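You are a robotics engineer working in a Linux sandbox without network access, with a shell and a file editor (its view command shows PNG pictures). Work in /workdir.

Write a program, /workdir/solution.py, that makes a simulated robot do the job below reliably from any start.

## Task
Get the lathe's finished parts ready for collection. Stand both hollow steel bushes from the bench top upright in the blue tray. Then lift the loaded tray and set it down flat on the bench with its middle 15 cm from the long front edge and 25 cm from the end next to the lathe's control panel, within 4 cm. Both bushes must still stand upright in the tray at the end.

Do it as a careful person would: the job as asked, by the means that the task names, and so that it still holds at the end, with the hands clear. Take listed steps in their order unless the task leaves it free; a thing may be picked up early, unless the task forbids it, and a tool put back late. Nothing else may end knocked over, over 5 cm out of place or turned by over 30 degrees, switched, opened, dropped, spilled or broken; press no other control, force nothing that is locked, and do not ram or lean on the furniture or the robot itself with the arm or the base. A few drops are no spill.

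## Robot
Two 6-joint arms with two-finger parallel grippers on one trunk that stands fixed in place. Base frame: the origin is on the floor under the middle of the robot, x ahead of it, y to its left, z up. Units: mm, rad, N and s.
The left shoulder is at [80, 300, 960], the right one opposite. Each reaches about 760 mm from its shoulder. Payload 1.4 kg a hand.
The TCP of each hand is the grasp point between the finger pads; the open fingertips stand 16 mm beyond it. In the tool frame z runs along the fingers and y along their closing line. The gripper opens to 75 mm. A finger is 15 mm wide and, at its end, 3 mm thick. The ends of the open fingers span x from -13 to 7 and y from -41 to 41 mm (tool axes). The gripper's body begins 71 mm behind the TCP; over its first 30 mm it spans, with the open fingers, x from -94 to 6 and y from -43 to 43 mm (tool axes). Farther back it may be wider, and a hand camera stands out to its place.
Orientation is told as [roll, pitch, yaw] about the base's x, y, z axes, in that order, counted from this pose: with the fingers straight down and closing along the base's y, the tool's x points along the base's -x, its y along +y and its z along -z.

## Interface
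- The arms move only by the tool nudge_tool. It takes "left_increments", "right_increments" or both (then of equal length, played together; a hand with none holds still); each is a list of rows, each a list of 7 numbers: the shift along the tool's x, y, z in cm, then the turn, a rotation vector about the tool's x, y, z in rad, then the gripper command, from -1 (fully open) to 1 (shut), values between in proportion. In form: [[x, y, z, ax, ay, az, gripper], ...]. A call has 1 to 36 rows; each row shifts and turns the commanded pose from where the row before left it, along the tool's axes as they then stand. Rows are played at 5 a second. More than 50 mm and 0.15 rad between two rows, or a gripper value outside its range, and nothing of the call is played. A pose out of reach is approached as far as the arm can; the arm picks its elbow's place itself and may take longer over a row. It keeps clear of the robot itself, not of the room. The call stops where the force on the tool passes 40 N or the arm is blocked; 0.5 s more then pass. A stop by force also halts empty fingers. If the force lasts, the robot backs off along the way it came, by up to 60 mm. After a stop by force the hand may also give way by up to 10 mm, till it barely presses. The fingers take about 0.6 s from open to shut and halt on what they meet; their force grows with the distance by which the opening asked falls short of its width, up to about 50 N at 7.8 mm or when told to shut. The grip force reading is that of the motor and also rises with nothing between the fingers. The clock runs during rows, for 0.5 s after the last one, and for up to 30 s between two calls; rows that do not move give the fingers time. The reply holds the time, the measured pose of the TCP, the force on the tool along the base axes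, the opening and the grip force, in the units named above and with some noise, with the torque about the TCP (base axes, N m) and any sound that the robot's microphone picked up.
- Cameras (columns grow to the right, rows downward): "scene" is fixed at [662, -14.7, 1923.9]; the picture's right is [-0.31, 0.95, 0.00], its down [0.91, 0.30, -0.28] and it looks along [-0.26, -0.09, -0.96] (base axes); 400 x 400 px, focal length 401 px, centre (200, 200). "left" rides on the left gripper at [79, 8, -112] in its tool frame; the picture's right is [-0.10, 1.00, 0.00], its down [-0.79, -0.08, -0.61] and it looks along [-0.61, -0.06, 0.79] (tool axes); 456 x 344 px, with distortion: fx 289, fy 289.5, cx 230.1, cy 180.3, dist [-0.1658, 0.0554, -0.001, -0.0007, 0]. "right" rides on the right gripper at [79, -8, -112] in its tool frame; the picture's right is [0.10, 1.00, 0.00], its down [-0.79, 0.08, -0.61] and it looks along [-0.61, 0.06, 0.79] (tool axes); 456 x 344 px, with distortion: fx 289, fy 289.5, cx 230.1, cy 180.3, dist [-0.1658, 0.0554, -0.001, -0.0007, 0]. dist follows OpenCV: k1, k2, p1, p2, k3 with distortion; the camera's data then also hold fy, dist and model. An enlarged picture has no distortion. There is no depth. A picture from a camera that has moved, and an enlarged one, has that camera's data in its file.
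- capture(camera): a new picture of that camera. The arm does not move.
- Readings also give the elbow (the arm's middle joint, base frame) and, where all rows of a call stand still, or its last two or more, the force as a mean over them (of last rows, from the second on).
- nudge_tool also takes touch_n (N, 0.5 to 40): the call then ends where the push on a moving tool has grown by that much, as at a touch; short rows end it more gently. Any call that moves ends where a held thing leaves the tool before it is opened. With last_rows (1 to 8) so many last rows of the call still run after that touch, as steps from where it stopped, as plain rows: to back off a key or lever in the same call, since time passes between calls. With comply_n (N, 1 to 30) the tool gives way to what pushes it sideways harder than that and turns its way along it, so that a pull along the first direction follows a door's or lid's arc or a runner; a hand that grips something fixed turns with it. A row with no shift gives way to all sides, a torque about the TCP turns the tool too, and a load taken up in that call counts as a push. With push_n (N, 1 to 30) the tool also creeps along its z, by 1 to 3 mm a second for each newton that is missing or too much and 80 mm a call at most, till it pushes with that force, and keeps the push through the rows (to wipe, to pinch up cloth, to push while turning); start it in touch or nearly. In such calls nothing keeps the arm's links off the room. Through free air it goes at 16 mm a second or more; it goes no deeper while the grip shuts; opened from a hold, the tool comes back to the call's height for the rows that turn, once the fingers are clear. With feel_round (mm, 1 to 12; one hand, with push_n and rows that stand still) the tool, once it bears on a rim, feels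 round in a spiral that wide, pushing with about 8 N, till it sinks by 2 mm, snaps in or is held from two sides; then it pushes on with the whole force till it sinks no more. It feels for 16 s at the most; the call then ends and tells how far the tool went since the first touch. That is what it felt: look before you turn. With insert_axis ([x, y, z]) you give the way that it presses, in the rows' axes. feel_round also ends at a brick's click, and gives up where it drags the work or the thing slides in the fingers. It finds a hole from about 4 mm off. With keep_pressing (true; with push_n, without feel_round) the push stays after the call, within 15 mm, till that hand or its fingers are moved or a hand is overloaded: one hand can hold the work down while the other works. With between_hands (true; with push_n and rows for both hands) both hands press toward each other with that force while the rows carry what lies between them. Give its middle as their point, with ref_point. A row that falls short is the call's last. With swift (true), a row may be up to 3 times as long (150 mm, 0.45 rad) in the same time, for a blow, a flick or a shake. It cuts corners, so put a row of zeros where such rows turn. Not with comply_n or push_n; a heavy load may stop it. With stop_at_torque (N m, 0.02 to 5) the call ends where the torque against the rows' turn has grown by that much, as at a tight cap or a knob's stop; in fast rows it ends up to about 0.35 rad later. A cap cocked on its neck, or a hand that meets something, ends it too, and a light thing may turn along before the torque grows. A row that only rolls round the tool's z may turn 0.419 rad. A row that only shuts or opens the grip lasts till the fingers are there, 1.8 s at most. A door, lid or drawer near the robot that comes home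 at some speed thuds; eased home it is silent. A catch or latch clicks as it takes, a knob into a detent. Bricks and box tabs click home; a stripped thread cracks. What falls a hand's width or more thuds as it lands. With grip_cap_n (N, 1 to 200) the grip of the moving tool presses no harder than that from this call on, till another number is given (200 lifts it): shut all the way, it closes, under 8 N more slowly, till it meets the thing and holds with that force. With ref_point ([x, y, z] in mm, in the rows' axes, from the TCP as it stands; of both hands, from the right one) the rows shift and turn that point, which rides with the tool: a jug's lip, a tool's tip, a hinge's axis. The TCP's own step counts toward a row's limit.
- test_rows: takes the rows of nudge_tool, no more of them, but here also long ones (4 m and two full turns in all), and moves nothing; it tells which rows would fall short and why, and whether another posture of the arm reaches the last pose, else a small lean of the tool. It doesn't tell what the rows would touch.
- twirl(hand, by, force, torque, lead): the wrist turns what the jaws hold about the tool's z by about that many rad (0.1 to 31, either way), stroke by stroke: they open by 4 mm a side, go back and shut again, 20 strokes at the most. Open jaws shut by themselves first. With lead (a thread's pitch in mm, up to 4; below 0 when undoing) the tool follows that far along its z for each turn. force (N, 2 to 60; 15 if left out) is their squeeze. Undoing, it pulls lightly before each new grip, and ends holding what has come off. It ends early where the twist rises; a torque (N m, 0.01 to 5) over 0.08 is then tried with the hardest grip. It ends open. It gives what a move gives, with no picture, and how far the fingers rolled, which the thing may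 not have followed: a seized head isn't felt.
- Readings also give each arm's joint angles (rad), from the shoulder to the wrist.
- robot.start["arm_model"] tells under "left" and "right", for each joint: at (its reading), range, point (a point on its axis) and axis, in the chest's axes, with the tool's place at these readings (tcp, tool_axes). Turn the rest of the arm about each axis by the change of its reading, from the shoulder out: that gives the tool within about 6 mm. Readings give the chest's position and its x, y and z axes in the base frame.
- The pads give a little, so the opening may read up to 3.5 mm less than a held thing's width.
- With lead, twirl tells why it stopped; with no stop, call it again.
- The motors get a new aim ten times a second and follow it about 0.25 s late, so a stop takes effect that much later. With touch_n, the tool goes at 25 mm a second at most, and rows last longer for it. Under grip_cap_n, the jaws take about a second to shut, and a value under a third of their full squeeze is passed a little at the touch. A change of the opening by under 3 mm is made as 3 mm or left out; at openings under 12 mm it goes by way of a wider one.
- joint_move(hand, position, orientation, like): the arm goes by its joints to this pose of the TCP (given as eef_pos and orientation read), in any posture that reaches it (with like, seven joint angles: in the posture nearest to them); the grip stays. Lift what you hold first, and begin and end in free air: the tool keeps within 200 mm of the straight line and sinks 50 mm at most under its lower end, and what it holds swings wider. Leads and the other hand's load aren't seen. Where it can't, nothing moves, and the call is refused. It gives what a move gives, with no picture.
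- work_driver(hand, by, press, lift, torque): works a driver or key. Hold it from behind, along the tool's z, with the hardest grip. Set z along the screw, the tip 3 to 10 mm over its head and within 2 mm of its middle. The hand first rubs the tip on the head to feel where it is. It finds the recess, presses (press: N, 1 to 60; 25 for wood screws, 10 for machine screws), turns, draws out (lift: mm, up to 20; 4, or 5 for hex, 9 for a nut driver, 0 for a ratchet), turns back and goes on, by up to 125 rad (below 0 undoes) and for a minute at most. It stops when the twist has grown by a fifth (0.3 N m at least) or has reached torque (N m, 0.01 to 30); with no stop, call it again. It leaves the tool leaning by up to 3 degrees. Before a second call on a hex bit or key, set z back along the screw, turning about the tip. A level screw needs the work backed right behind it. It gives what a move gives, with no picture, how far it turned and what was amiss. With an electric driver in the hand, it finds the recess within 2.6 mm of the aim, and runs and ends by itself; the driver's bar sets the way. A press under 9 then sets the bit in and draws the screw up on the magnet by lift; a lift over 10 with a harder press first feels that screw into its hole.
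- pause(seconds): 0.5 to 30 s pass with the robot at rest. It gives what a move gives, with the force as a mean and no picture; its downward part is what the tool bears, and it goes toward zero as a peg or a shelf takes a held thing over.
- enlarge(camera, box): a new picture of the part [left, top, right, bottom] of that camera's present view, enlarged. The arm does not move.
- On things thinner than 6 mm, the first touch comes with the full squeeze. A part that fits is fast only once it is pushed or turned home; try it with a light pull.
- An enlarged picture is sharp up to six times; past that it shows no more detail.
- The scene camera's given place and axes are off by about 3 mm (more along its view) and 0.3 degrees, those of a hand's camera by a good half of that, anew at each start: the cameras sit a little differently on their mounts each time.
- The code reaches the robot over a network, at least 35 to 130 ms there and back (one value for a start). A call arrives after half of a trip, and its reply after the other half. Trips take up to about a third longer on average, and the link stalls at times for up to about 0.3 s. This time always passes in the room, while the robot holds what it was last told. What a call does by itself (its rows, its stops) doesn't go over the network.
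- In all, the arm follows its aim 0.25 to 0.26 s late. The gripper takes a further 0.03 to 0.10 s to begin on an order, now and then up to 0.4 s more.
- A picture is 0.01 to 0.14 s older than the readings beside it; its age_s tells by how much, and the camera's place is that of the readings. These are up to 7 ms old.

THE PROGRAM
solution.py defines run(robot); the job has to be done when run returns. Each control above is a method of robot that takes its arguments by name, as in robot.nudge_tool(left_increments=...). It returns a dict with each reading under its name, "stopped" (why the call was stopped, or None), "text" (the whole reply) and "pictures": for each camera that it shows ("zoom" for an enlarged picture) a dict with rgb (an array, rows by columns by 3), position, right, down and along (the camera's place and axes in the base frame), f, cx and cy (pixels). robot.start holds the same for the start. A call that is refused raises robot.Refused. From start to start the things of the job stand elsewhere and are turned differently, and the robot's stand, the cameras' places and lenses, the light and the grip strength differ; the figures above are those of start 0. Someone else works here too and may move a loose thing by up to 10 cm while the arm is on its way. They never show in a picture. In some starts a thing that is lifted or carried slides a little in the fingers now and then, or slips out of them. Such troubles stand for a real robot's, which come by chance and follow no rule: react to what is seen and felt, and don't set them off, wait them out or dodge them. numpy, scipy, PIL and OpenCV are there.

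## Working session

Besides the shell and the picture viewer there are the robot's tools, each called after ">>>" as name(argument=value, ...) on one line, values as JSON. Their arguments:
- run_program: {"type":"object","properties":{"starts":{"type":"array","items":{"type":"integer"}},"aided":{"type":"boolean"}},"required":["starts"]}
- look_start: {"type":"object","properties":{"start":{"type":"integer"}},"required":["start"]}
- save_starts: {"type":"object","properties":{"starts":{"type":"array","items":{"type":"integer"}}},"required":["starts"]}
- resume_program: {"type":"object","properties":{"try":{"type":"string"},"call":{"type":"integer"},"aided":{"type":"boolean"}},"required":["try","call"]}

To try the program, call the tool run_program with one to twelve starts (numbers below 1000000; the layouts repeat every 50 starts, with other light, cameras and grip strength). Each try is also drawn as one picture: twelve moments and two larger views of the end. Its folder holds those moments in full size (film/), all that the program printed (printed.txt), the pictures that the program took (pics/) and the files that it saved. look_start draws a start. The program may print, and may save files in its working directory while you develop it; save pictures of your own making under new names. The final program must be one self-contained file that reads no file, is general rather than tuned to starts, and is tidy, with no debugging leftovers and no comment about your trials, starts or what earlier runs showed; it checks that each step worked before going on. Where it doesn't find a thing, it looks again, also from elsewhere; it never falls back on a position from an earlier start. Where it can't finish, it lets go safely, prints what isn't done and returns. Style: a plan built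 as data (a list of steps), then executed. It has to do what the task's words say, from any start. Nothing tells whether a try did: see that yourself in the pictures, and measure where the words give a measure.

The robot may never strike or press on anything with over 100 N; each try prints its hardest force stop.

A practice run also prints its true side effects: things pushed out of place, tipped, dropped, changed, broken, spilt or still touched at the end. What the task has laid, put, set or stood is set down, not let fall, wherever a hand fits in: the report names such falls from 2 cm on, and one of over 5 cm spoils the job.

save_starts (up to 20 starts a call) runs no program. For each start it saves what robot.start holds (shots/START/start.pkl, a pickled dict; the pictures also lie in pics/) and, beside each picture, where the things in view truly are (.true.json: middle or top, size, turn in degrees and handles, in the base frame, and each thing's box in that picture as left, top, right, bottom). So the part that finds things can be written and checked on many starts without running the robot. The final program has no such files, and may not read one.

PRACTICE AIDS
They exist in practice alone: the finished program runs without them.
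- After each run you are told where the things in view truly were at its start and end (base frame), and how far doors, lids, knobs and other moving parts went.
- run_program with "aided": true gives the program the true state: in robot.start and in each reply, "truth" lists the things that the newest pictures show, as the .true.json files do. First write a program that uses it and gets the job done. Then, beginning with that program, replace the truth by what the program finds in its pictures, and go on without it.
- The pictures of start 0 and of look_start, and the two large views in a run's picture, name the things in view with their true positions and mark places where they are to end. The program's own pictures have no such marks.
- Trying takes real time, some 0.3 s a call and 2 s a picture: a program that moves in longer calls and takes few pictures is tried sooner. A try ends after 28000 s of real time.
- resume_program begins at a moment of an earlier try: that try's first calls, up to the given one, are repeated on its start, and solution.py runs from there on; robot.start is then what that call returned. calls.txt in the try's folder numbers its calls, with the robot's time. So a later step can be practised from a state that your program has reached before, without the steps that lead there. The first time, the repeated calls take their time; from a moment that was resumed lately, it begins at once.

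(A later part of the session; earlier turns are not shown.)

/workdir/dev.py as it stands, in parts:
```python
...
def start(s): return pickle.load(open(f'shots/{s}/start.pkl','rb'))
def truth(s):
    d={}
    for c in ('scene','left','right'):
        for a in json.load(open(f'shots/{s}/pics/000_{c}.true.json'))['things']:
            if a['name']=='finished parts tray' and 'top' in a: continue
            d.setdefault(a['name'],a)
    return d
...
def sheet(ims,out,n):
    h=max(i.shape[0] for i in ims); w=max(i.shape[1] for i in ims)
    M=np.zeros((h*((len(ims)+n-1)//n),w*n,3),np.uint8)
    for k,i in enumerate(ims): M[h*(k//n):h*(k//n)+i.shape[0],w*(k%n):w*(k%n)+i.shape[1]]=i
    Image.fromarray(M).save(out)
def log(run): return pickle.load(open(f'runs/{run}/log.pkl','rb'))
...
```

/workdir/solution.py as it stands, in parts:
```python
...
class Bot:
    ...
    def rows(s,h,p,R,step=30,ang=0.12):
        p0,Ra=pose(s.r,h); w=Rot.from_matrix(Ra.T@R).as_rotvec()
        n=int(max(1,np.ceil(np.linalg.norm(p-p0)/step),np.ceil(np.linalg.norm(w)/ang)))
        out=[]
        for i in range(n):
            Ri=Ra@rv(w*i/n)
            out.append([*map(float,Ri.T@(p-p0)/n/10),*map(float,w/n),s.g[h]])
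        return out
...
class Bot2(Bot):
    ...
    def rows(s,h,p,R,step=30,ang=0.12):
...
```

View /workdir/pics/o.png

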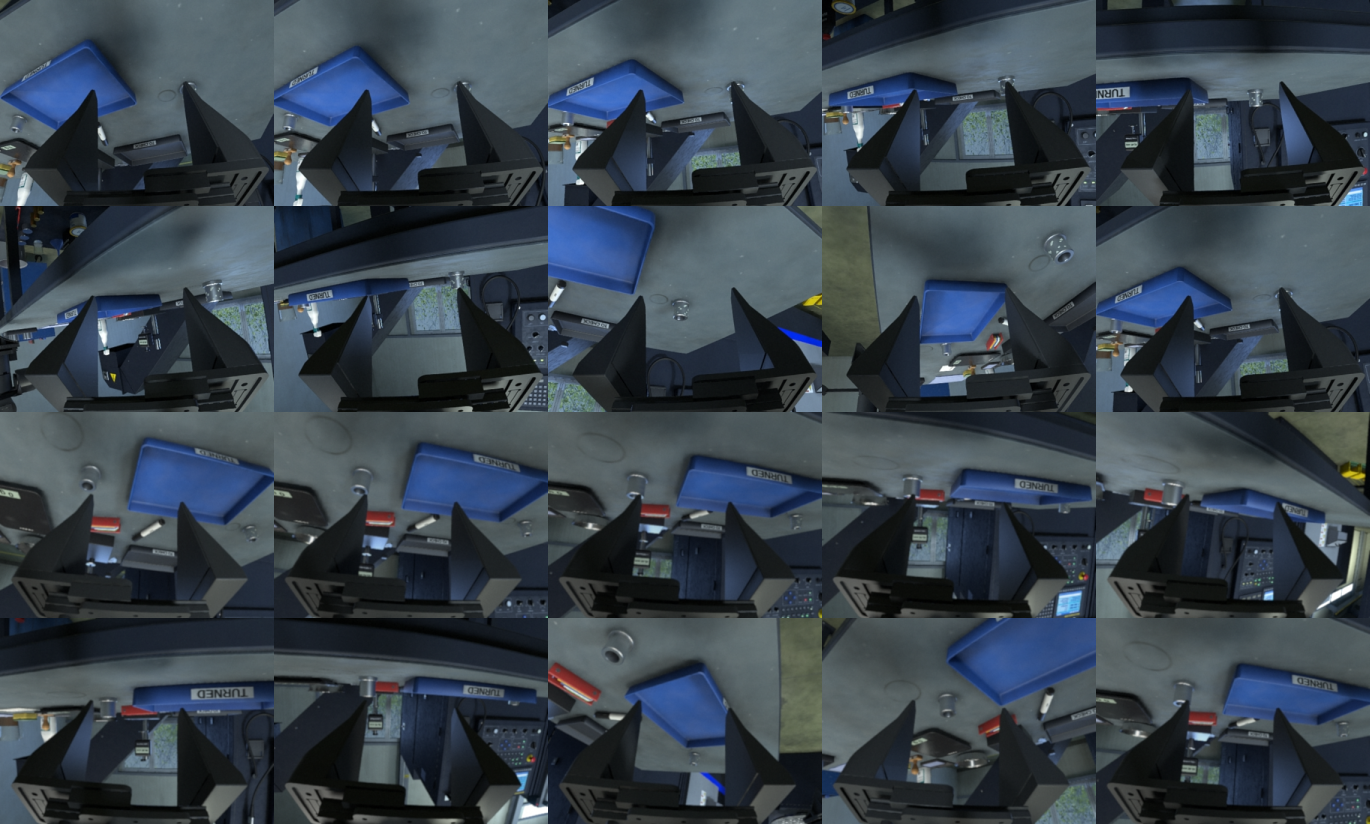

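```bash
cd /workdir; mkdir -p src; cat > src/a_core.py <<'E'
import numpy as np
import cv2
from scipy import ndimage
from scipy.optimize import least_squares
from scipy.spatial.transform import Rotation

UP = np.array([0.0, 0.0, 1.0])
TOOL_DOWN = np.diag([-1.0, 1.0, -1.0])
SIDE = {"left": 1, "right": -1}

# Arm: shoulder offset, upper arm, forearm (across, along), wrist link, TCP in the wrist's frame.
SHOULDER, UPPER, FORE_X, FORE_Z, WRIST = 20.0, 264.0, 60.0, 245.0, 74.1
TCP_OFFSET = np.array([44.05, 0.0, 166.1])
FORE, FORE_BEND = np.hypot(FORE_X, FORE_Z), np.arctan2(FORE_X, FORE_Z)
JOINT_MIN = np.array([-2.5, -1.5, 0.24, -1.5, 0.08, -2.02])
JOINT_MAX = np.array([2.5, 2.02, 2.72, 1.5, 3.06, 2.02])


def turn(vector):
    """Rotation matrix of a rotation vector."""
    return cv2.Rodrigues(np.asarray(vector, float))[0]


def turn_between(a, b):
    """Rotation vector, in a's own axes, that takes the frame a to b."""
    return Rotation.from_matrix(a.T @ b).as_rotvec()


def heading(angle):
    return np.array([np.cos(angle), np.sin(angle), 0.0])


def wrap(angle, period=2 * np.pi):
    return (angle + period / 2) % period - period / 2


def tool_frame(yaw, lean, roll=0.0):
    """Tool axes with the fingers leaning from straight down toward the heading yaw."""
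    return turn(UP * yaw) @ turn([0, -lean, 0]) @ TOOL_DOWN @ turn(UP * roll)


def arm_root(hand):
    return np.array([60.0, 300.0 * SIDE[hand], 960.0])


def bearing(hand, point):
    """Heading and level distance of a point from the arm's root."""
    d = np.asarray(point)[:2] - arm_root(hand)[:2]
    return np.arctan2(d[1], d[0]), np.hypot(*d)


def forward(hand, q):
    """TCP position and tool axes at the joint angles q."""
    s = SIDE[hand]
    R = turn(-s * q[0] * UP)
    p = arm_root(hand) + R @ [SHOULDER, 0, 0]
    for angle, link in zip(q[1:4], ([0, 0, UPPER], [-FORE_X, 0, FORE_Z], [0, 0, WRIST])):
        R = R @ turn([0, angle, 0])
        p = p + R @ link
    R = R @ turn([-s * (q[4] - np.pi / 2), 0, 0]) @ turn(-s * q[5] * UP)
    return p + R @ TCP_OFFSET, R


def inverse(hand, p, R):
    """Joint angles, elbow up, for a pose of the TCP; None where there are none."""
    s = SIDE[hand]
    wrist = p - R @ TCP_OFFSET - arm_root(hand)
    azimuth = np.arctan2(wrist[1], wrist[0])
    local = turn(-azimuth * UP) @ R
    pitch = np.arctan2(local[0, 2], local[2, 2]) % (2 * np.pi)
    local = turn([0, -pitch, 0]) @ local
    swing = np.arctan2(-local[1, 2], local[2, 2])
    roll = np.arctan2(-local[0, 1], local[0, 0])
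    r = np.hypot(*wrist[:2]) - SHOULDER - WRIST * np.sin(pitch)
    z = wrist[2] - WRIST * np.cos(pitch)
    cosine = (r * r + z * z - UPPER ** 2 - FORE ** 2) / (2 * UPPER * FORE)
    if abs(cosine) > 1:
        return None
    bend = np.arccos(cosine)
    lift = np.arctan2(r, z) - np.arctan2(FORE * np.sin(bend), UPPER + FORE * np.cos(bend))
    elbow = bend + FORE_BEND
    q = np.array([-s * azimuth, lift, elbow, pitch - lift - elbow, np.pi / 2 - s * swing, -s * roll])
    return q if (q >= JOINT_MIN).all() and (q <= JOINT_MAX).all() else None


def project(view, points):
    """Pixel positions (array indices) of points of the base frame in a picture."""
    d = np.asarray(points, float) - view["position"]
    depth = np.maximum(d @ view["along"], 1.0)
    x, y = d @ view["right"] / depth, d @ view["down"] / depth
    if view.get("dist") is not None:
        k1, k2, p1, p2, k3 = view["dist"]
        r = np.minimum(x * x + y * y, 2.0)
        g = 1 + r * (k1 + r * (k2 + r * k3))
        x, y = x * g + 2 * p1 * x * y + p2 * (r + 2 * x * x), y * g + p1 * (r + 2 * y * y) + 2 * p2 * x * y
    return np.stack([view["cx"] + view["f"] * x, view["cy"] + view.get("fy", view["f"]) * y], -1) - 0.5


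def sight_lines(view, pixels):
    """Directions in the base frame along which a picture sees these pixels."""
    fy = view.get("fy", view["f"])
    xy = (np.asarray(pixels, float) + 0.5 - [view["cx"], view["cy"]]) / [view["f"], fy]
    if view.get("dist") is not None:
        flat = cv2.undistortPoints(xy.reshape(-1, 1, 2), np.eye(3), np.asarray(view["dist"], float))
        xy = flat.reshape(xy.shape)
    return xy[..., :1] * view["right"] + xy[..., 1:] * view["down"] + view["along"]


def onto_plane(view, pixels, z):
    lines = sight_lines(view, pixels)
    return view["position"] + lines * (z - view["position"][2]) / lines[..., 2:]


def sample(image, pixels):
    """Bilinear values of an image at an array of pixel positions; NaN outside it."""
    grid = np.asarray(pixels, np.float32).reshape(-1, pixels.shape[-2], 2)
    values = cv2.remap(image.astype(np.float32), grid, None, cv2.INTER_LINEAR,
                       borderMode=cv2.BORDER_CONSTANT, borderValue=(np.nan,) * 3)
    return values.reshape(pixels.shape[:-1] + image.shape[2:])
E
cat > exp/b2.py <<'E'
import pickle,sys
np.set_printoptions(precision=2, suppress=True, linewidth=160)
rad=np.radians
OUT=open('out.txt','w')
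def say(*a): print(*a,file=OUT,flush=True)
def pose(r,h): return np.array(r[h+'_eef_pos'],float), Rotation.from_euler('xyz',r[h+'_orientation']).as_matrix()@TOOL_DOWN
def ori(y,p,r=0): return tool_frame(rad(y),rad(p),rad(r))
def thing(r,name):
    for a in r.get('truth',[]):
        if name in a['name'] and 'centre' in a: return a
class Bot:
    def __init__(s,robot):
        s.robot=robot; s.r=robot.start; s.g={h:1-2*s.r[h+'_grip_width']/75 for h in SIDE}; s.g={h:float(np.clip(g if g<-.9 else 1,-1,1)) for h,g in s.g.items()}; s.log=[]; s.cmd={h:pose(s.r,h) for h in SIDE}
    def play(s,h,poses,tag='',**k):
        for i in range(0,len(poses),36):
            p0,Ra=s.cmd[h]; rows=[]
            for p,R in poses[i:i+36]:
                rows.append([*map(float,Ra.T@(p-p0)/10),*map(float,turn_between(Ra,R)),s.g[h]]); p0,Ra=p,R
            r=s.r=s.robot.nudge_tool(**{h+'_increments':rows},**k); s.log.append((tag,r))
            s.cmd[h]=(p0,Ra)
            odd=[l for l in r['text'].split('\n') if not l.startswith(('left_','right_','chest','time','left joints','right joints'))]
            if r['stopped'] or 'out of reach' in r['text']: s.cmd[h]=pose(r,h); break
        q,Q=pose(r,h)
        say(f"{tag} {h} t={r['time']} at {q} err {q-p0} rot {np.degrees(Rotation.from_matrix(Q@Ra.T).as_rotvec())} F {r[h+'_contact_force']} w {r[h+'_grip_width']}",*odd)
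        return r
    def line(s,h,p,R=None,step=30,tag='',**k):
        p=np.array(p,float); p0,Ra=s.cmd[h]
        if R is None: R=Ra
        w=turn_between(Ra,R); n=int(max(1,np.ceil(np.linalg.norm(p-p0)/step),np.ceil(np.linalg.norm(w)/.12)))
        return s.play(h,[(p0+(p-p0)*i/n,Ra@turn(w*i/n)) for i in range(1,n+1)],tag,**k)
    def by(s,h,d,**k): return s.line(h,s.cmd[h][0]+d,**k)
    def go(s,h,p,R,tag=''):
        p=np.array(p,float); q1=inverse(h,p,R)
        if q1 is None: say('no ik',tag,p); return None
        q0=inverse(h,*s.cmd[h])
        if q0 is None: q0=np.delete(s.r[h+'_joint angles'],2)
        for n in range(1,100):
            P=[s.cmd[h]]+[forward(h,q0+(q1-q0)*i/n) for i in range(1,n+1)]
            if all(np.linalg.norm(a[0]-b[0])<40 and np.linalg.norm(turn_between(a[1],b[1]))<.14 for a,b in zip(P,P[1:])): break
        return s.play(h,P[1:],tag)
    def settle(s,h,p,n=3,tol=1.2):
        for i in range(n):
            e=np.array(p)-pose(s.r,h)[0]
            if np.linalg.norm(e)<tol: break
            s.by(h,e,tag='  settle')
    def grip(s,h,g,n=1,**k):
        s.g[h]=g; return s.play(h,[s.cmd[h]]*n,'grip',**k)
    def cap(s,c,tag='cap'):
        r=s.robot.capture(camera=c); s.log.append((tag,{**s.r,**r})); s.last=r; return r['pictures'][c]
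    def zoom(s,c,box,tag='zoom'):
        r=s.robot.enlarge(camera=c,box=box); s.log.append((tag,{**s.r,**r})); s.last=r; return r['pictures']['zoom']
    def zoom_at(s,P,half,tag='zoom'):
        u,v=np.clip(project(s.robot.start['pictures']['scene'],P),half,400-half)
        return s.zoom('scene',[int(u-half),int(v-half),int(u-half)+2*half,int(v-half)+2*half],tag)
    def save(s): pickle.dump([(t,dict(r)) for t,r in s.log],open('log.pkl','wb'))
E
cat > exp/e4.py <<'E'
def run(robot):
    b=Bot(robot)
    T=np.array(thing(robot.start,'tray')['centre'])
    for h,sg in SIDE.items(): b.line(h,[330,b.cmd[h][0][1],1020],ori(0,15)); b.go(h,[300,420*sg,1020],ori(25*sg,15))
    b.zoom_at(T,70,'tray')
    for n in ('wet','turned'): b.zoom_at(thing(robot.start,n)['centre'],33,n)
    for h,sg in SIDE.items():
        az=np.degrees(bearing(h,T)[0])
        for pitch,back,z,dyaw,roll in ((10,90,1040,0,0),(20,110,1050,0,0),(30,130,1020,0,0),(45,220,1030,0,0),(45,150,1050,25,0),(45,150,1050,-25,0),(20,110,1030,45,0),(20,110,1030,-45,0),(30,130,1020,0,0)):
            a=rad(az+dyaw); P=np.array([T[0]-back*np.cos(a),T[1]-back*np.sin(a),z])
            if b.go(h,P,ori(az+dyaw,pitch,roll),tag='view'): b.cap(h,f'view {h} {pitch} {dyaw}')
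        b.go(h,[300,420*sg,1020],ori(25*sg,15))
    L='left'
    b.go(L,[700,300,1000],ori(0,80,90))
    for x in (780,800,810,820,830,840): b.line(L,[x,300,980],ori(0,80,90),tag='reach'); say(b.r['left_joint angles'])
    b.go(L,[700,300,1000],ori(0,80,90))
    b.save()
E
cat src/a_core.py exp/b2.py exp/e4.py > solution.py; cd /tmp; python3 -c "
exec(open('/workdir/src/a_core.py').read())
for h in SIDE:
  for i in range(5):
    q=np.array([0,0.5,1.3,0.3,1.5,0])+np.random.uniform(-.6,.6,6); print(np.abs(inverse(h,*forward(h,q))-q).max(),end=' ')"
```

```text
2.3314683517128287e-15 1.3322676295501878e-15 2.220446049250313e-16 9.992007221626409e-16 4.440892098500626e-16 2.220446049250313e-16 8.881784197001252e-16 2.7755575615628914e-16 3.3306690738754696e-16 4.440892098500626e-16 
```

>>> run_program(starts=[13,29,42], aided=true)

```text
start 13: the program ran to its end; ended at 40 s after 33 calls; force stops 0; side effects: none; picture: runs/009_start13/film.png
truly, at the start (base frame, mm): turned bush middle [558.0, -323.0, 900.0], turned 87.0 degrees; finished parts tray top [588.0, -109.0, 882.0], turned -99.0 degrees; coolant-wet bush middle [751.0, -11.0, 900.0], turned 102.0 degrees; finished parts tray middle [588.0, -109.0, 894.0], turned -99.0 degrees; inspection bench top [740.0, -410.0, 880.0], turned -90.0 degrees
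truly, at the end (base frame, mm): turned bush middle [558.0, -323.0, 900.0], turned 87.0 degrees; finished parts tray top [588.0, -109.0, 882.0], turned -99.0 degrees; coolant-wet bush middle [751.0, -11.0, 900.0], turned 102.0 degrees; finished parts tray middle [588.0, -109.0, 894.0], turned -99.0 degrees; inspection bench top [740.0, -410.0, 880.0], turned -90.0 degrees; parts scale tare button middle [694.0, -545.0, 899.0], slid to -0.0 (shut 0.0, open 2.0); inspection tray middle [960.0, -30.0, 894.0], turned -90.0 degrees
truly, parts that move: parts scale tare button slides from 0 (shut) to 2 (open) mm: -0 at the start, -0 to -0 on the way, -0 at the end; comparator plunger slides from 0 (shut) to 7 (open) mm: -0 at the start, -0 to -0 on the way, -0 at the end

start 29: the program ran to its end; ended at 43 s after 39 calls; force stops 0; side effects: none; picture: runs/009_start29/film.png
truly, at the start (base frame, mm): turned bush middle [651.0, -273.0, 900.0], turned 151.0 degrees; finished parts tray top [566.0, -90.0, 882.0], turned 92.0 degrees; coolant-wet bush middle [761.0, 174.0, 900.0], turned 83.0 degrees; finished parts tray middle [566.0, -90.0, 894.0], turned 92.0 degrees; inspection bench top [690.0, -360.0, 880.0], turned -90.0 degrees; parts scale tare button middle [644.0, -495.0, 899.0], slid to -0.0 (shut 0.0, open 2.0); hex key set middle [737.0, -210.0, 894.0], turned -75.0 degrees; parts scale middle [730.0, -440.0, 889.0], turned -90.0 degrees
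truly, at the end (base frame, mm): turned bush middle [651.0, -273.0, 900.0], turned 151.0 degrees; finished parts tray top [566.0, -90.0, 882.0], turned 92.0 degrees; coolant-wet bush middle [761.0, 174.0, 900.0], turned 83.0 degrees; finished parts tray middle [566.0, -90.0, 894.0], turned 92.0 degrees; inspection bench top [690.0, -360.0, 880.0], turned -90.0 degrees; inspection tray middle [910.0, 20.0, 894.0], turned -90.0 degrees; parts scale tare button middle [644.0, -495.0, 899.0], slid to -0.0 (shut 0.0, open 2.0); marker pen middle [737.0, -80.0, 889.0], turned -20.0 degrees; batch card middle [650.0, -620.0, 881.0], turned -86.0 degrees; air hose middle [1117.0, 368.0, 1097.0]; parts scale middle [730.0, -440.0, 889.0], turned -90.0 degrees
truly, parts that move: parts scale tare button slides from 0 (shut) to 2 (open) mm: -0 at the start, -0 to -0 on the way, -0 at the end; comparator plunger slides from 0 (shut) to 7 (open) mm: -0 at the start, -0 to -0 on the way, -0 at the end

start 42: the program ran to its end; ended at 43 s after 37 calls; force stops 0; side effects: none; picture: runs/009_start42/film.png
truly, at the start (base frame, mm): turned bush middle [591.0, -246.0, 900.0], turned 90.0 degrees; finished parts tray top [562.0, -42.0, 882.0], turned -85.0 degrees; coolant-wet bush middle [657.0, 201.0, 900.0], turned -169.0 degrees; finished parts tray middle [562.0, -42.0, 894.0], turned -85.0 degrees; inspection bench top [740.0, -360.0, 880.0], turned -90.0 degrees
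truly, at the end (base frame, mm): turned bush middle [591.0, -246.0, 900.0], turned 90.0 degrees; finished parts tray top [562.0, -42.0, 882.0], turned -85.0 degrees; coolant-wet bush middle [649.0, 200.0, 900.0], turned -161.0 degrees; finished parts tray middle [562.0, -42.0, 894.0], turned -85.0 degrees; inspection bench top [740.0, -360.0, 880.0], turned -90.0 degrees; inspection tray middle [960.0, 20.0, 894.0], turned -90.0 degrees; marker pen middle [762.0, -80.0, 889.0], turned -20.0 degrees; parts scale tare button middle [694.0, -495.0, 899.0], slid to -0.0 (shut 0.0, open 2.0)
truly, parts that move: parts scale tare button slides from 0 (shut) to 2 (open) mm: -0 at the start, -0 to -0 on the way, -0 at the end; comparator plunger slides from 0 (shut) to 7 (open) mm: -0 at the start, -0 to -0 on the way, -0 at the end; control off button slides from 0 (shut) to 3 (open) mm: -0 at the start, -0 to -0 on the way, -0 at the end
```

```bash
cd /workdir; tail -15 runs/009_start29/out.txt | cut -c1-260; python3 -c "
from dev import *
ims=[]
for s in (13,29,42):
    L=dict(log(f'009_start{s}')); ims+=[L[k]['pictures']['zoom']['rgb'] for k in ('tray','wet','turned')]
    print([t for t in L if t.startswith('view ')])
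    ims.append([r['pictures']['left']['rgb'] for t,r in L.items() if t.startswith('view left')][0])
sheet(ims,'pics/o.png',4)"
```

```text
 right t=32.5 at [ 303.2 -421.2 1020. ] err [ 3.2 -1.2 -0. ] rot [-0.23 -0.22 -0.13] F [4.7, -1.0, 2.4] w 75.0
 left t=36.5 at [696.8 300.2 997.3] err [-3.2  0.2 -2.7] rot [-0.4   0.82 -0.19] F [-6.6, 0.7, 1.3] w 75.0
reach left t=37.6 at [777.8 297.5 984.8] err [-2.2 -2.5  4.8] rot [-0.63 -0.39  0.11] F [-13.1, 0.4, 0.4] w 75.0
[0.084, 1.004, 0.0, 1.115, -0.38, 1.653, -1.546]
reach left t=38.4 at [798.5 298.  986. ] err [-1.5 -2.   6. ] rot [-0.63 -0.39  0.22] F [-13.4, 0.1, -0.5] w 75.0
[0.08, 1.11, 0.0, 0.904, -0.276, 1.651, -1.546]
reach left t=39.2 at [808.2 298.3 986.3] err [-1.8 -1.7  6.3] rot [-0.63 -0.39  0.22] F [-13.5, 0.4, 0.4] w 75.0
[0.079, 1.175, 0.0, 0.777, -0.213, 1.649, -1.548]
reach left t=40.0 at [818.7 298.  985.7] err [-1.3 -2.   5.7] rot [-0.63 -0.39  0.22] F [-15.0, 0.7, 0.6] w 75.0
[0.079, 1.269, 0.0, 0.592, -0.12, 1.649, -1.548]
reach left t=40.7 at [827.2 298.5 993.3] err [-2.8 -1.5 13.3] rot [-0.69 -1.42  0.11] F [-4.9, 0.0, 2.4] w 75.0
[0.075, 1.415, 0.0, 0.281, 0.024, 1.646, -1.548]
reach left t=41.5 at [827.  298.5 991.8] err [-13.   -1.5  11.8] rot [-0.63 -1.07  0.11] F [-3.6, 0.5, 2.0] w 75.0 left hand out of reach, approached as far as the arm can: row 1 (row 1: the arm is stretched; short by 12.0 mm and 0.0 rad)
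[0.075, 1.414, 0.0, 0.284, 0.028, 1.646, -1.548]
 left t=43.3 at [702.8 303.3 980.6] err [  2.8   3.3 -19.4] rot [ 0.12  1.79 -0.12] F [9.1, -0.3, -3.0] w 75.0
['view left 45 0', 'view left 45 25', 'view left 45 -25', 'view right 30 0', 'view right 45 0', 'view right 45 25', 'view right 45 -25']
['view left 30 0', 'view left 45 0', 'view left 45 25', 'view left 45 -25', 'view right 20 0', 'view right 30 0', 'view right 45 0', 'view right 45 25', 'view right 45 -25']
['view left 30 0', 'view left 45 0', 'view left 45 25', 'view left 45 -25', 'view right 30 0', 'view right 45 0', 'view right 45 25', 'view right 45 -25']
```

View /workdir/pics/o.png

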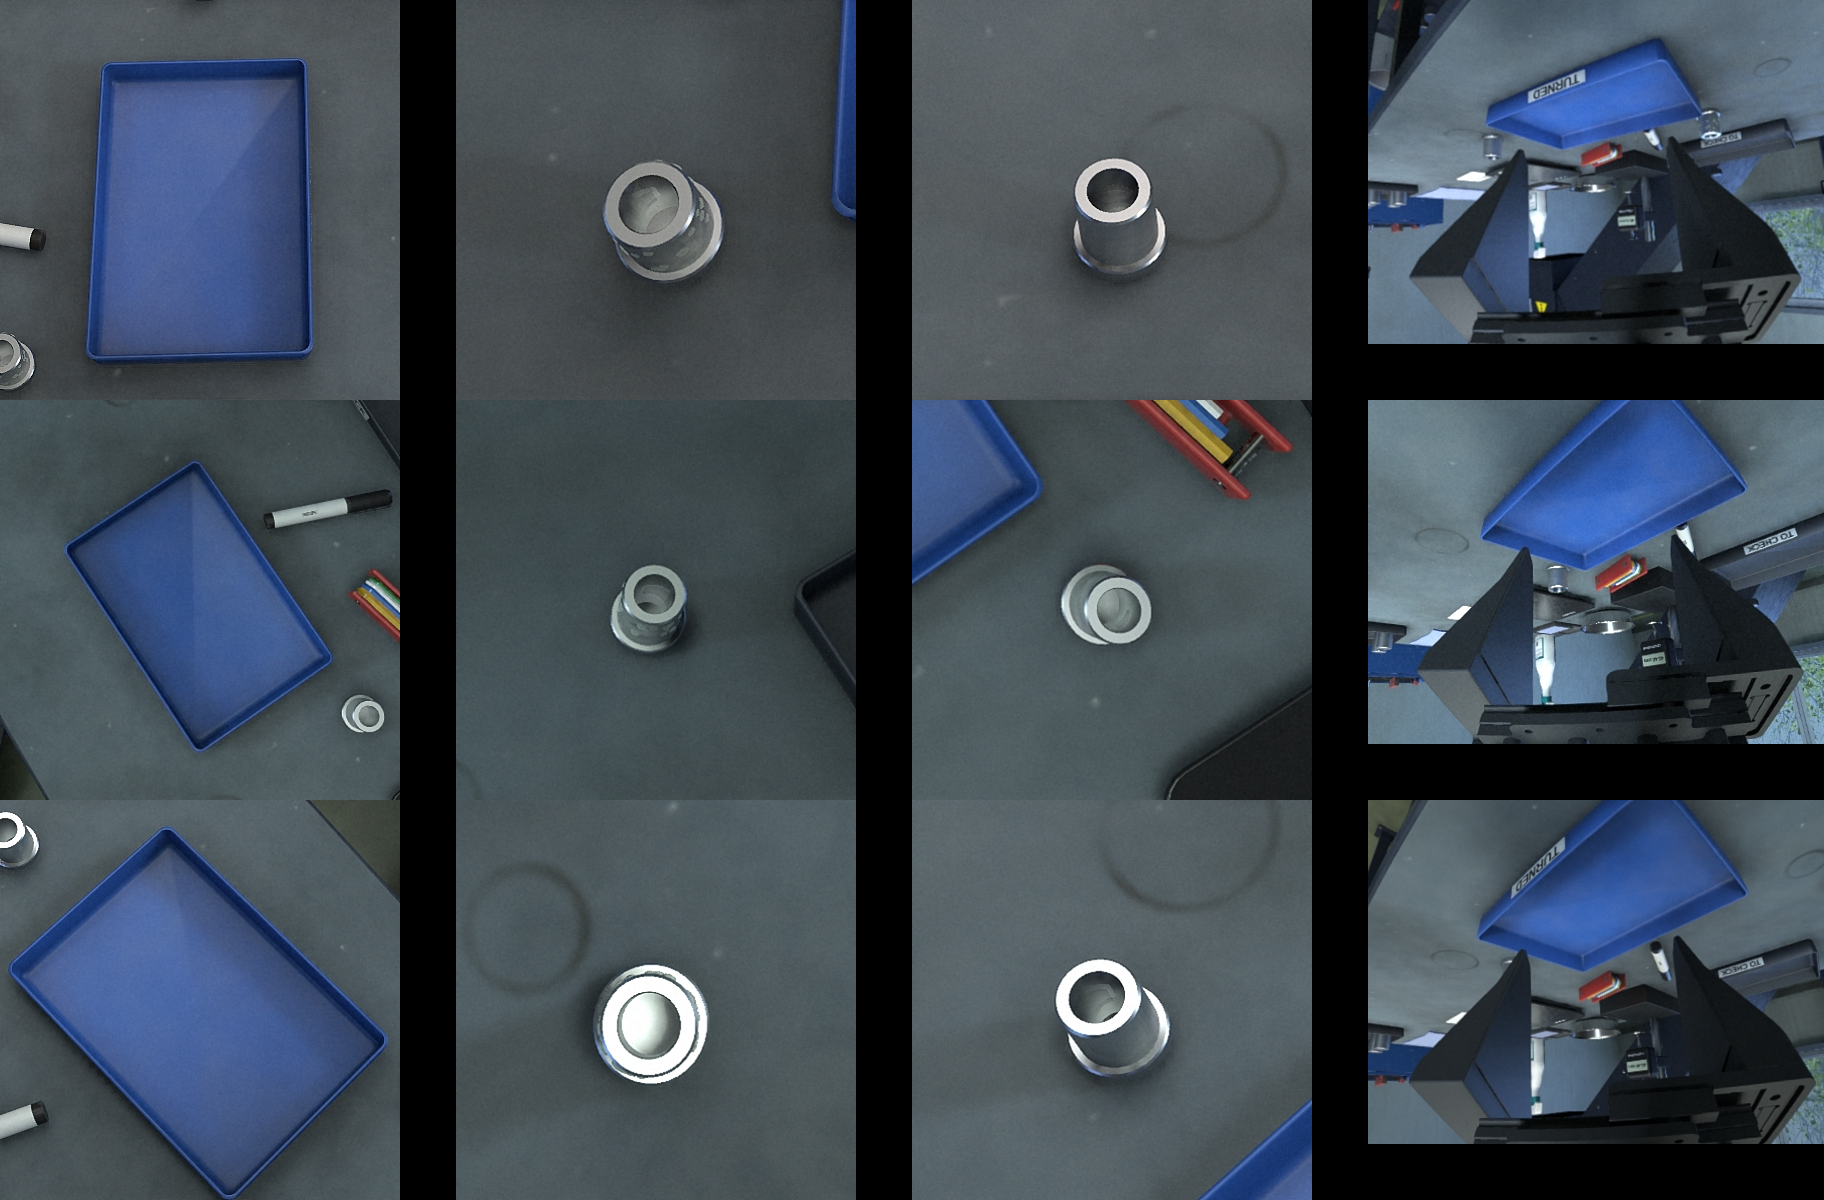

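```bash
cd /workdir; cat > cal.py <<'E'
import sys
from dev import log,sheet,truth
exec(open('src/a_core.py').read())
np.set_printoptions(precision=1, suppress=True, linewidth=160)
def outline(n=5):
    o=[]
    for k,(sx,sy) in enumerate(((1,1),(-1,1),(-1,-1),(1,-1))):
        for a in np.linspace(0,np.pi/2,n)+k*np.pi/2: o.append([sx*118+7*np.cos(a),sy*78+7*np.sin(a)])
    o=np.array(o); return np.vstack([np.c_[o,np.zeros(len(o))],np.c_[o,np.full(len(o),28)]])
O=outline()
def blue(rgb):
    f=cv2.GaussianBlur(rgb.astype(np.float32),(0,0),0.8)
    return (f[...,2]-(f[...,0]+f[...,1])/2)/(f.sum(2)/3+20)
def contour(v):
    b=blue(v['rgb']); m=(b>0.42)
    lab,n=ndimage.label(m); k=np.argmax(np.bincount(lab.ravel())[1:])+1
    m=ndimage.binary_fill_holes(lab==k)
    c=max(cv2.findContours(cv2.resize(m.astype(np.uint8),None,fx=1,fy=1),cv2.RETR_EXTERNAL,cv2.CHAIN_APPROX_NONE)[0],key=len)[:,0].astype(float)
    H,W=m.shape
    return c[(c[:,0]>2)&(c[:,0]<W-3)&(c[:,1]>2)&(c[:,1]<H-3)]
def hull_dist(pts,q):
    h=pts[cv2.convexHull(pts.astype(np.float32)*1000,returnPoints=False)[:,0]]
    e=np.roll(h,-1,0)-h; n=np.c_[e[:,1],-e[:,0]]; n/=np.linalg.norm(n,axis=1)[:,None]+1e-12
    if ((h.mean(0)-h)*n).sum(1).max()>0: n=-n
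    return (((q[:,None]-h)*n).sum(2)).max(1)
def fit(r,h,T):
    v=r['pictures'][h]; c=contour(v)
    W=(turn(UP*np.radians(T['yaw']))@O.T).T+np.array([*T['centre'][:2],880])
    A=np.array([v['right'],v['down'],v['along']]).T
    l=sight_lines(v,c)@A; q=l[:,:2]/l[:,2:]*v['f']
    tcp=np.array(r[h+'_eef_pos'])
    def res(x):
        D=turn(x[3:]/200); pos=tcp+x[:3]+D@(v['position']-tcp)
        L=(W-pos)@(D@A); return np.r_[hull_dist(L[:,:2]/L[:,2:]*v['f'],q)+0.5,x*0.02]
    x=np.zeros(6)
    for s in (8,2,.7): x=least_squares(res,x,loss='cauchy',f_scale=s).x
    return x[:3],np.degrees(x[3:]/200),np.median(np.abs(res(x)))
if __name__=='__main__':
  for s in (13,29,42):
    T=truth(s)['finished parts tray']
    for t,r in log(f'009_start{s}'):
        if t.startswith('view '):
            h=t.split()[1]; d,w,e=fit(r,h,T); az=bearing(h,r[h+'_eef_pos'])[0]; Z=turn(-UP*az)
            print(s,t,'tcp(rad,lat,z)',Z@d,'rot',Z@w,'res %.2f'%e,np.round(np.array(r[h+'_joint angles']),1))
E
python3 cal.py
```

```text
13 view left 45 0 tcp(rad,lat,z) [-14.1   5.2  -6.1] rot [-0.1  1.8  1.5] res 0.28 [0.7 0.1 0.  1.6 0.6 1.6 0. ]
13 view left 45 25 tcp(rad,lat,z) [ -9.5   1.6 -10.6] rot [0.6 0.8 1.3] res 0.46 [0.9 0.6 0.  0.8 1.  2.  0.5]
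13 view left 45 -25 tcp(rad,lat,z) [-23.5  -1.9   1. ] rot [1.2 2.1 3.5] res 0.39 [ 0.4  0.6  0.   0.8  1.   1.1 -0.5]
13 view right 30 0 tcp(rad,lat,z) [-6.3  5.8 -0.4] rot [-0.9 -0.9 -1.1] res 0.38 [ 0.3  0.3  0.   1.4  1.   1.6 -0. ]
13 view right 45 0 tcp(rad,lat,z) [-11.7   1.8   1.9] rot [-0.2 -0.5 -1.1] res 0.29 [ 0.3 -0.3  0.   2.   0.6  1.6  0. ]
13 view right 45 25 tcp(rad,lat,z) [-23.6  14.8   7. ] rot [-2.5 -0.2 -3.8] res 0.35 [ 0.1  0.2  0.   1.5  0.8  1.1 -0.5]
13 view right 45 -25 tcp(rad,lat,z) [-4.3  5.6 -0.3] rot [-0.6 -1.3 -0.5] res 0.34 [0.6 0.2 0.  1.5 0.8 2.  0.5]
13 view right 30 0 tcp(rad,lat,z) [-6.2  7.1 -1. ] rot [-1.  -1.  -1.1] res 0.36 [0.3 0.3 0.  1.4 0.9 1.6 0. ]
29 view left 30 0 tcp(rad,lat,z) [-8.1 -5.7  5.4] rot [ 2.  -0.3 -0.6] res 0.30 [ 0.7  0.7  0.   0.8  1.2  1.6 -0. ]
29 view left 45 0 tcp(rad,lat,z) [-14.8  -4.2   6.6] rot [ 1.9 -0.3  0.2] res 0.29 [0.7 0.  0.  1.7 0.6 1.6 0. ]
29 view left 45 25 tcp(rad,lat,z) [ -5.5 -12.4  -0.4] rot [ 2.5 -0.8 -0.3] res 0.33 [0.9 0.5 0.  1.1 0.9 2.  0.5]
29 view left 45 -25 tcp(rad,lat,z) [-4.9 -2.   5.2] rot [ 2.1 -0.1  0.1] res 0.30 [ 0.4  0.5  0.   1.1  0.9  1.1 -0.5]
29 view left 30 0 tcp(rad,lat,z) [-8.  -5.2  5.4] rot [ 1.9 -0.4 -0.7] res 0.28 [ 0.7  0.7  0.   0.8  1.2  1.6 -0. ]
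29 view right 20 0 tcp(rad,lat,z) [-7.5  2.7  0.6] rot [-0.5 -2.3  1.5] res 0.32 [0.4 0.6 0.  0.7 1.5 1.6 0. ]
29 view right 30 0 tcp(rad,lat,z) [-7.3  2.4  0.6] rot [-0.7 -2.   1.5] res 0.32 [0.4 0.3 0.  1.4 0.9 1.6 0. ]
29 view right 45 0 tcp(rad,lat,z) [-10.7  -1.3  -1.1] rot [-0.9 -2.1  1.9] res 0.32 [ 0.4 -0.3  0.   2.   0.6  1.6  0. ]
29 view right 45 25 tcp(rad,lat,z) [-10.   -0.6   5.2] rot [-1.  -2.3  0.8] res 0.30 [ 0.1  0.1  0.   1.5  0.8  1.1 -0.6]
29 view right 45 -25 tcp(rad,lat,z) [-5.7  1.1  1.5] rot [-0.5 -0.4  1.6] res 0.27 [0.7 0.1 0.  1.5 0.8 2.  0.6]
29 view right 30 0 tcp(rad,lat,z) [-8.1  1.8  0.7] rot [-0.7 -2.   1.4] res 0.31 [0.4 0.2 0.  1.4 0.9 1.6 0. ]
42 view left 30 0 tcp(rad,lat,z) [-6.6 -5.3  1.2] rot [ 1.4 -1.  -0.6] res 0.35 [ 0.6  0.5  0.   1.   1.1  1.6 -0. ]
42 view left 45 0 tcp(rad,lat,z) [-12.2  -6.2   5. ] rot [ 1.6 -0.7 -0.2] res 0.35 [ 0.6 -0.1  0.   1.9  0.6  1.6  0. ]
42 view left 45 25 tcp(rad,lat,z) [ -2.1 -12.2  -3.9] rot [ 2.2 -0.8 -0.3] res 0.37 [0.8 0.3 0.  1.3 0.9 2.  0.5]
42 view left 45 -25 tcp(rad,lat,z) [-8.2 -8.4  6.6] rot [ 2.  -0.9  0.4] res 0.29 [ 0.4  0.4  0.   1.3  0.9  1.1 -0.5]
42 view left 30 0 tcp(rad,lat,z) [-6.3 -4.7  1.2] rot [ 1.4 -0.9 -0.7] res 0.33 [ 0.6  0.5  0.   1.1  1.   1.6 -0. ]
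42 view right 30 0 tcp(rad,lat,z) [-8.6 10.5  4.1] rot [-0.6 -4.2 -2.7] res 0.40 [ 0.5  0.3  0.   1.3  1.   1.6 -0. ]
42 view right 45 0 tcp(rad,lat,z) [-13.    3.3   4.5] rot [ 0.9 -4.4 -2.2] res 0.33 [ 0.5 -0.2  0.   2.   0.6  1.6 -0. ]
42 view right 45 25 tcp(rad,lat,z) [-35.6  25.2  11.3] rot [-3.  -4.1 -7.2] res 0.36 [ 0.2  0.2  0.   1.5  0.8  1.1 -0.5]
42 view right 45 -25 tcp(rad,lat,z) [-4.9  9.2  8.3] rot [ 0.9 -4.7 -2.2] res 0.27 [0.8 0.2 0.  1.5 0.8 2.  0.5]
42 view right 30 0 tcp(rad,lat,z) [-8.5 10.8  4.4] rot [-0.6 -4.3 -2.8] res 0.40 [0.5 0.3 0.  1.3 1.  1.6 0. ]
```

```bash
cd /workdir; cat >> exp/b2.py <<'E'
def park(b,h):
    s=SIDE[h]; a=rad(65*s); return b.go(h,arm_root(h)+270*heading(a)+[0,0,60],tool_frame(a,rad(15)),'park')
def rise(b):
    for h in SIDE:
        p=b.cmd[h][0]; b.line(h,[p[0],p[1],max(p[2],1000)],ori(0,10),tag='rise'); park(b,h)
def tr(b,name,cam='scene'):
    b.cap(cam,'truth'); t=thing(b.last,name)
    if t: say('   TRUTH',t['name'],t['centre'],t['yaw'],'tilt',t['tilt'],t['foot_top_z'])
    return t
E
cat > exp/e5.py <<'E'
def run(robot):
    b=Bot(robot); rise(b)
    T=tr(b,'tray'); c=np.array(T['centre']); u=heading(rad(T['yaw'])); u*=np.sign(u[1]); v=np.cross(UP,u)
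    for h,name,off in (('left','wet',1),('right','turned',-1)):
        B=np.array(tr(b,name)['centre']); az,r=bearing(h,B); lean=rad(np.interp(r,[400,640],[30,45])); R=tool_frame(az,lean)
        b.go(h,[*(B[:2]-70*heading(az)[:2]),990],R,'over')
        B=np.array(tr(b,name)['centre']); az,r=bearing(h,B); R=tool_frame(az,lean)
        G=B+[0,0,6]
        for d in (70,35,0):
            P=G-d*R[:,2]; b.line(h,P,R,tag=f'near{d}'); b.settle(h,P); b.cap(h,f'{h} {d}'); b.zoom(h,[150,30,310,230] if d else [150,70,310,270],f'{h} z{d}')
        b.grip(h,1); tr(b,name,h); b.by(h,[0,0,50],step=15,tag='lift'); tr(b,name,h)
        P=c+u*70+v*off*28; P[2]=G[2]+50; R=tool_frame(bearing(h,P)[0],lean)
        b.line(h,P,R,step=20,tag='carry'); tr(b,name,h)
        P[2]=G[2]+1; b.line(h,P,step=8,tag='down'); b.settle(h,P); tr(b,name,h)
        b.grip(h,-0.3); tr(b,name,h); b.line(h,P-60*R[:,2]+[0,0,20],tag='back'); tr(b,name,h); b.g[h]=-1; park(b,h)
    h='left'; G=c+u*123.5; G[2]=902; yaw=np.arctan2(-v[1],-v[0]); R=tool_frame(yaw,rad(25)); b.g[h]=0.1
    b.go(h,G+[0,0,80],R,'over'); b.cap(h,'tray80'); b.line(h,G+[0,0,35],tag='over'); b.cap(h,'tray35'); b.line(h,G,step=10,tag='down'); b.settle(h,G); b.cap(h,'tray0')
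    b.grip(h,1); tr(b,'tray',h)
    for k in range(5): b.by(h,[0,0,15],step=5,tag='lift'); tr(b,'tray'); tr(b,'wet',h)
    b.by(h,[40,200,0],step=10,tag='carry'); tr(b,'tray'); tr(b,'wet'); tr(b,'turned')
    b.by(h,[0,0,-75],step=5,tag='down'); tr(b,'tray')
    b.grip(h,0.1); b.by(h,[0,0,70],tag='up'); tr(b,'tray')
    b.save()
E
cat src/a_core.py exp/b2.py exp/e5.py > solution.py
```

```text
(no output)
```

>>> run_program(starts=[15], aided=true)

```text
start 15: the program ran to its end; ended at 98 s after 108 calls; force stops 0; side effects: none; picture: runs/010_start15/film.png
truly, at the start (base frame, mm): turned bush middle [454.0, -226.0, 900.0], turned 89.0 degrees; finished parts tray top [398.0, -60.0, 882.0], turned -90.0 degrees; coolant-wet bush middle [595.0, 172.0, 900.0], turned 168.0 degrees; finished parts tray middle [398.0, -60.0, 894.0], turned -90.0 degrees; inspection bench top [690.0, -360.0, 880.0], turned -90.0 degrees; hex key set middle [568.0, -210.0, 894.0], turned -75.0 degrees; marker pen middle [568.0, -80.0, 889.0], turned -20.0 degrees; parts scale middle [730.0, -440.0, 889.0], turned -90.0 degrees
truly, at the end (base frame, mm): turned bush middle [398.0, -244.0, 900.0], turned 88.0 degrees; finished parts tray top [441.0, 137.0, 882.0], turned -89.0 degrees; coolant-wet bush middle [408.0, 205.0, 904.0], turned 131.0 degrees; finished parts tray middle [441.0, 137.0, 894.0], turned -89.0 degrees; inspection bench top [690.0, -360.0, 880.0], turned -90.0 degrees; marker pen middle [568.0, -80.0, 889.0], turned -20.0 degrees; steel blank middle [432.0, -880.0, 914.0], turned -90.0 degrees
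truly, parts that move: comparator plunger slides from 0 (shut) to 7 (open) mm: -0 at the start, -0 to -0 on the way, -0 at the end
```

```bash
cd /workdir; grep -v settle runs/*_start15/out.txt | cut -c1-170 | sed 's/rot \[[^]]*\]//'
```

```text
rise left t=1.4 at [307.  301.2 996.5] err [ 0.7  0.5 -3.5]  F [4.0, -2.2, 1.0] w 75.0
park left t=3.8 at [ 171.3  541.9 1016.9] err [-2.81 -2.8  -3.1 ]  F [-0.7, -4.3, -4.2] w 75.0
rise right t=5.2 at [ 302.7 -301.4  997. ] err [-0.1 -1.  -3. ]  F [-2.8, 0.5, -3.8] w 75.0
park right t=7.7 at [ 172.2 -544.2 1018.9] err [-1.91  0.5  -1.1 ]  F [0.1, 1.9, -1.3] w 75.0
   TRUTH finished parts tray [398.0, -60.0, 894.0] -90.0 tilt 0 [880.0, 908.0]
   TRUTH coolant-wet bush [595.0, 172.0, 900.0] 168.0 tilt 0 [880.0, 920.0]
over left t=12.0 at [523.7 189.7 989.6] err [-3.22  1.41 -0.4 ]  F [-2.7, 2.1, -0.4] w 75.0
   TRUTH coolant-wet bush [595.0, 172.0, 900.0] 168.0 tilt 0 [880.0, 920.0]
near70 left t=13.1 at [547.1 184.3 959.9] err [-4.71  1.97 -0.21]  F [-8.7, 2.0, -2.0] w 75.0
near35 left t=16.8 at [568.9 178.6 933.1] err [-4.5   1.43  0.05]  F [-7.9, 1.2, -1.0] w 75.0
near0 left t=20.5 at [590.2 174.  906.6] err [-4.8  2.   0.6]  F [-6.8, 1.6, -2.2] w 75.0
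grip left t=24.6 at [595.7 171.7 902.5] err [ 0.7  0.  -1.2]  F [-2.0, 0.6, -0.6] w 31.1
   TRUTH coolant-wet bush [593.0, 172.0, 901.0] 160.0 tilt 2 [880.0, 921.0]
lift left t=26.1 at [587.  174.3 930. ] err [ -8.    2.6 -23.7]  F [-3.1, 1.1, -5.3] w 31.1
   TRUTH coolant-wet bush [584.0, 174.0, 927.0] 160.0 tilt 4 [905.0, 949.0]
carry left t=29.6 at [364.7  14.6 943.9] err [ -5.3   4.6 -12.1]  F [6.2, -3.7, 0.2] w 31.1
   TRUTH coolant-wet bush [360.0, 14.0, 940.0] 130.0 tilt 4 [919.0, 962.0]
down left t=31.9 at [367.5  12.5 907.3] err [-2.5  2.5  0.3]  F [1.7, -1.7, 2.5] w 31.1
   TRUTH coolant-wet bush [366.0, 8.0, 904.0] 130.0 tilt 1 [884.0, 925.0]
grip left t=35.5 at [371.2   9.  907.3] err [-3.2  2.2  0.9]  F [-1.2, 0.0, 0.2] w 49.1
   TRUTH coolant-wet bush [366.0, 8.0, 904.0] 130.0 tilt 0 [884.0, 924.0]
back left t=36.9 at [342.4  35.6 966.1] err [ 0.2  -0.41 -7.28]  F [0.4, -1.2, -2.9] w 49.1
   TRUTH coolant-wet bush [366.0, 8.0, 904.0] 130.0 tilt 0 [884.0, 924.0]
park left t=41.4 at [ 174.8  545.3 1019. ] err [ 0.69  0.6  -1.  ]  F [1.3, -0.7, -1.7] w 75.0
   TRUTH turned bush [454.0, -226.0, 900.0] 89.0 tilt 0 [880.0, 920.0]
over right t=44.5 at [ 384.9 -239.3  989.1] err [-0.3  -0.38 -0.9 ]  F [-0.9, -1.5, -1.2] w 75.0
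   TRUTH turned bush [454.0, -226.0, 900.0] 89.0 tilt 0 [880.0, 920.0]
near70 right t=45.6 at [ 413.9 -233.1  965.5] err [-5.64 -0.63 -1.09]  F [-5.2, -1.3, -2.6] w 75.0
near35 right t=49.3 at [ 437.1 -228.5  941.2] err [0.33 0.74 4.91]  F [-3.2, -1.3, 0.6] w 75.0
near0 right t=51.3 at [ 455.5 -225.4  917.7] err [ 1.5  0.6 11.7]  F [-2.5, -1.2, 5.2] w 75.0
grip right t=55.4 at [ 465.  -211.7  914.1] err [32.7 20.3 40. ]  F [-1.1, 1.4, 10.5] w 0.0
   TRUTH turned bush [398.0, -244.0, 900.0] 88.0 tilt 0 [880.0, 920.0]
lift right t=57.0 at [ 429.1 -228.   915. ] err [-3.2  4.  -9.1]  F [-0.9, 0.5, -4.6] w 0.0
   TRUTH turned bush [398.0, -244.0, 900.0] 88.0 tilt 0 [880.0, 920.0]
carry right t=60.3 at [426.8   7.6 957. ] err [ 0.8 -2.4  1. ]  F [-7.2, -7.4, -2.9] w 0.0
   TRUTH turned bush [398.0, -244.0, 900.0] 88.0 tilt 0 [880.0, 920.0]
down right t=62.4 at [427.1   9.9 913.5] err [ 1.1 -0.1  6.5]  F [-0.2, -0.7, 2.9] w 0.0
   TRUTH turned bush [398.0, -244.0, 900.0] 88.0 tilt 0 [880.0, 920.0]
grip right t=64.5 at [426.5   9.5 906.8] err [ 1.6 -0.6  6.3]  F [-1.3, -1.4, 1.3] w 48.4
   TRUTH turned bush [398.0, -244.0, 900.0] 88.0 tilt 0 [880.0, 920.0]
back right t=65.9 at [402.  -11.1 971.3] err [-1.07 -1.68 -7.63]  F [-3.6, -2.1, -3.8] w 48.4
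   TRUTH turned bush [398.0, -244.0, 900.0] 88.0 tilt 0 [880.0, 920.0]
park right t=70.8 at [ 175.2 -546.8 1019. ] err [ 1.09 -2.1  -1.  ]  F [2.4, -3.0, 2.9] w 75.0
over left t=75.2 at [394.8  64.2 981.2] err [-3.2  0.7 -0.8]  F [-3.7, 3.2, -1.4] w 34.2
over left t=76.3 at [398.   62.2 942.3] err [ 0.  -1.3  5.3]  F [0.7, 0.1, 0.8] w 34.2
down left t=77.9 at [396.3  61.8 906.9] err [-1.7 -1.7  4.9]  F [3.5, -1.5, 2.3] w 34.2
grip left t=79.8 at [399.3  60.3 901.7] err [-0.4 -4.9  4.6]  F [-0.1, 0.2, 2.1] w 2.6
   TRUTH finished parts tray [403.0, -66.0, 894.0] -89.0 tilt 0 [880.0, 908.0]
lift left t=81.2 at [398.9  61.2 907.9] err [-0.8 -4.  -4.2]  F [-1.2, 0.2, -4.1] w 2.6
   TRUTH finished parts tray [403.0, -65.0, 897.0] -89.0 tilt 1 [880.0, 914.0]
   TRUTH coolant-wet bush [370.0, 2.0, 909.0] 131.0 tilt 1 [888.0, 929.0]
lift left t=82.6 at [396.7  64.9 916.2] err [ -3.   -0.3 -10.9]  F [-1.6, 1.0, -4.5] w 2.6
   TRUTH finished parts tray [401.0, -61.0, 902.0] -89.0 tilt 3 [880.0, 923.0]
   TRUTH coolant-wet bush [368.0, 6.0, 916.0] 131.0 tilt 3 [894.0, 937.0]
lift left t=84.1 at [393.2  68.8 925.6] err [ -6.5   3.6 -16.5]  F [3.5, -2.4, -4.6] w 2.6
   TRUTH finished parts tray [397.0, -56.0, 907.0] -89.0 tilt 5 [880.0, 934.0]
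   TRUTH coolant-wet bush [365.0, 10.0, 923.0] 131.0 tilt 5 [901.0, 945.0]
lift left t=85.5 at [389.2  74.3 936.1] err [-10.5   9.1 -21. ]  F [-0.9, 0.7, -6.1] w 2.6
   TRUTH finished parts tray [392.0, -50.0, 913.0] -89.0 tilt 7 [880.0, 945.0]
   TRUTH coolant-wet bush [360.0, 16.0, 932.0] 131.0 tilt 7 [909.0, 955.0]
lift left t=87.0 at [391.3  73.9 952. ] err [ -8.4   8.7 -20.1]  F [-1.2, 1.2, -5.4] w 2.6
   TRUTH finished parts tray [394.0, -51.0, 928.0] -89.0 tilt 7 [895.0, 961.0]
   TRUTH coolant-wet bush [362.0, 15.0, 948.0] 131.0 tilt 7 [925.0, 971.0]
carry left t=92.0 at [429.1 270.9 957.6] err [-10.6   5.7 -14.5]  F [4.1, -1.7, -2.4] w 2.6
   TRUTH finished parts tray [435.0, 148.0, 936.0] -89.0 tilt 7 [904.0, 968.0]
   TRUTH coolant-wet bush [402.0, 214.0, 955.0] 131.0 tilt 7 [933.0, 978.0]
   TRUTH turned bush [398.0, -244.0, 900.0] 88.0 tilt 0 [880.0, 920.0]
down left t=96.0 at [435.5 261.4 901.3] err [-4.2 -3.8  4.2]  F [0.0, -0.4, 2.8] w 2.6
   TRUTH finished parts tray [441.0, 137.0, 894.0] -89.0 tilt 0 [880.0, 909.0]
grip left t=97.1 at [437.5 263.6 900.2] err [-2.2 -1.6  3.1]  F [-0.4, -0.5, 2.0] w 33.6
up left t=98.3 at [438.4 264.1 960.1] err [-1.3 -1.1 -7. ]  F [-1.2, -0.1, -2.2] w 33.6
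   TRUTH finished parts tray [441.0, 137.0, 894.0] -89.0 tilt 0 [880.0, 908.0]
```

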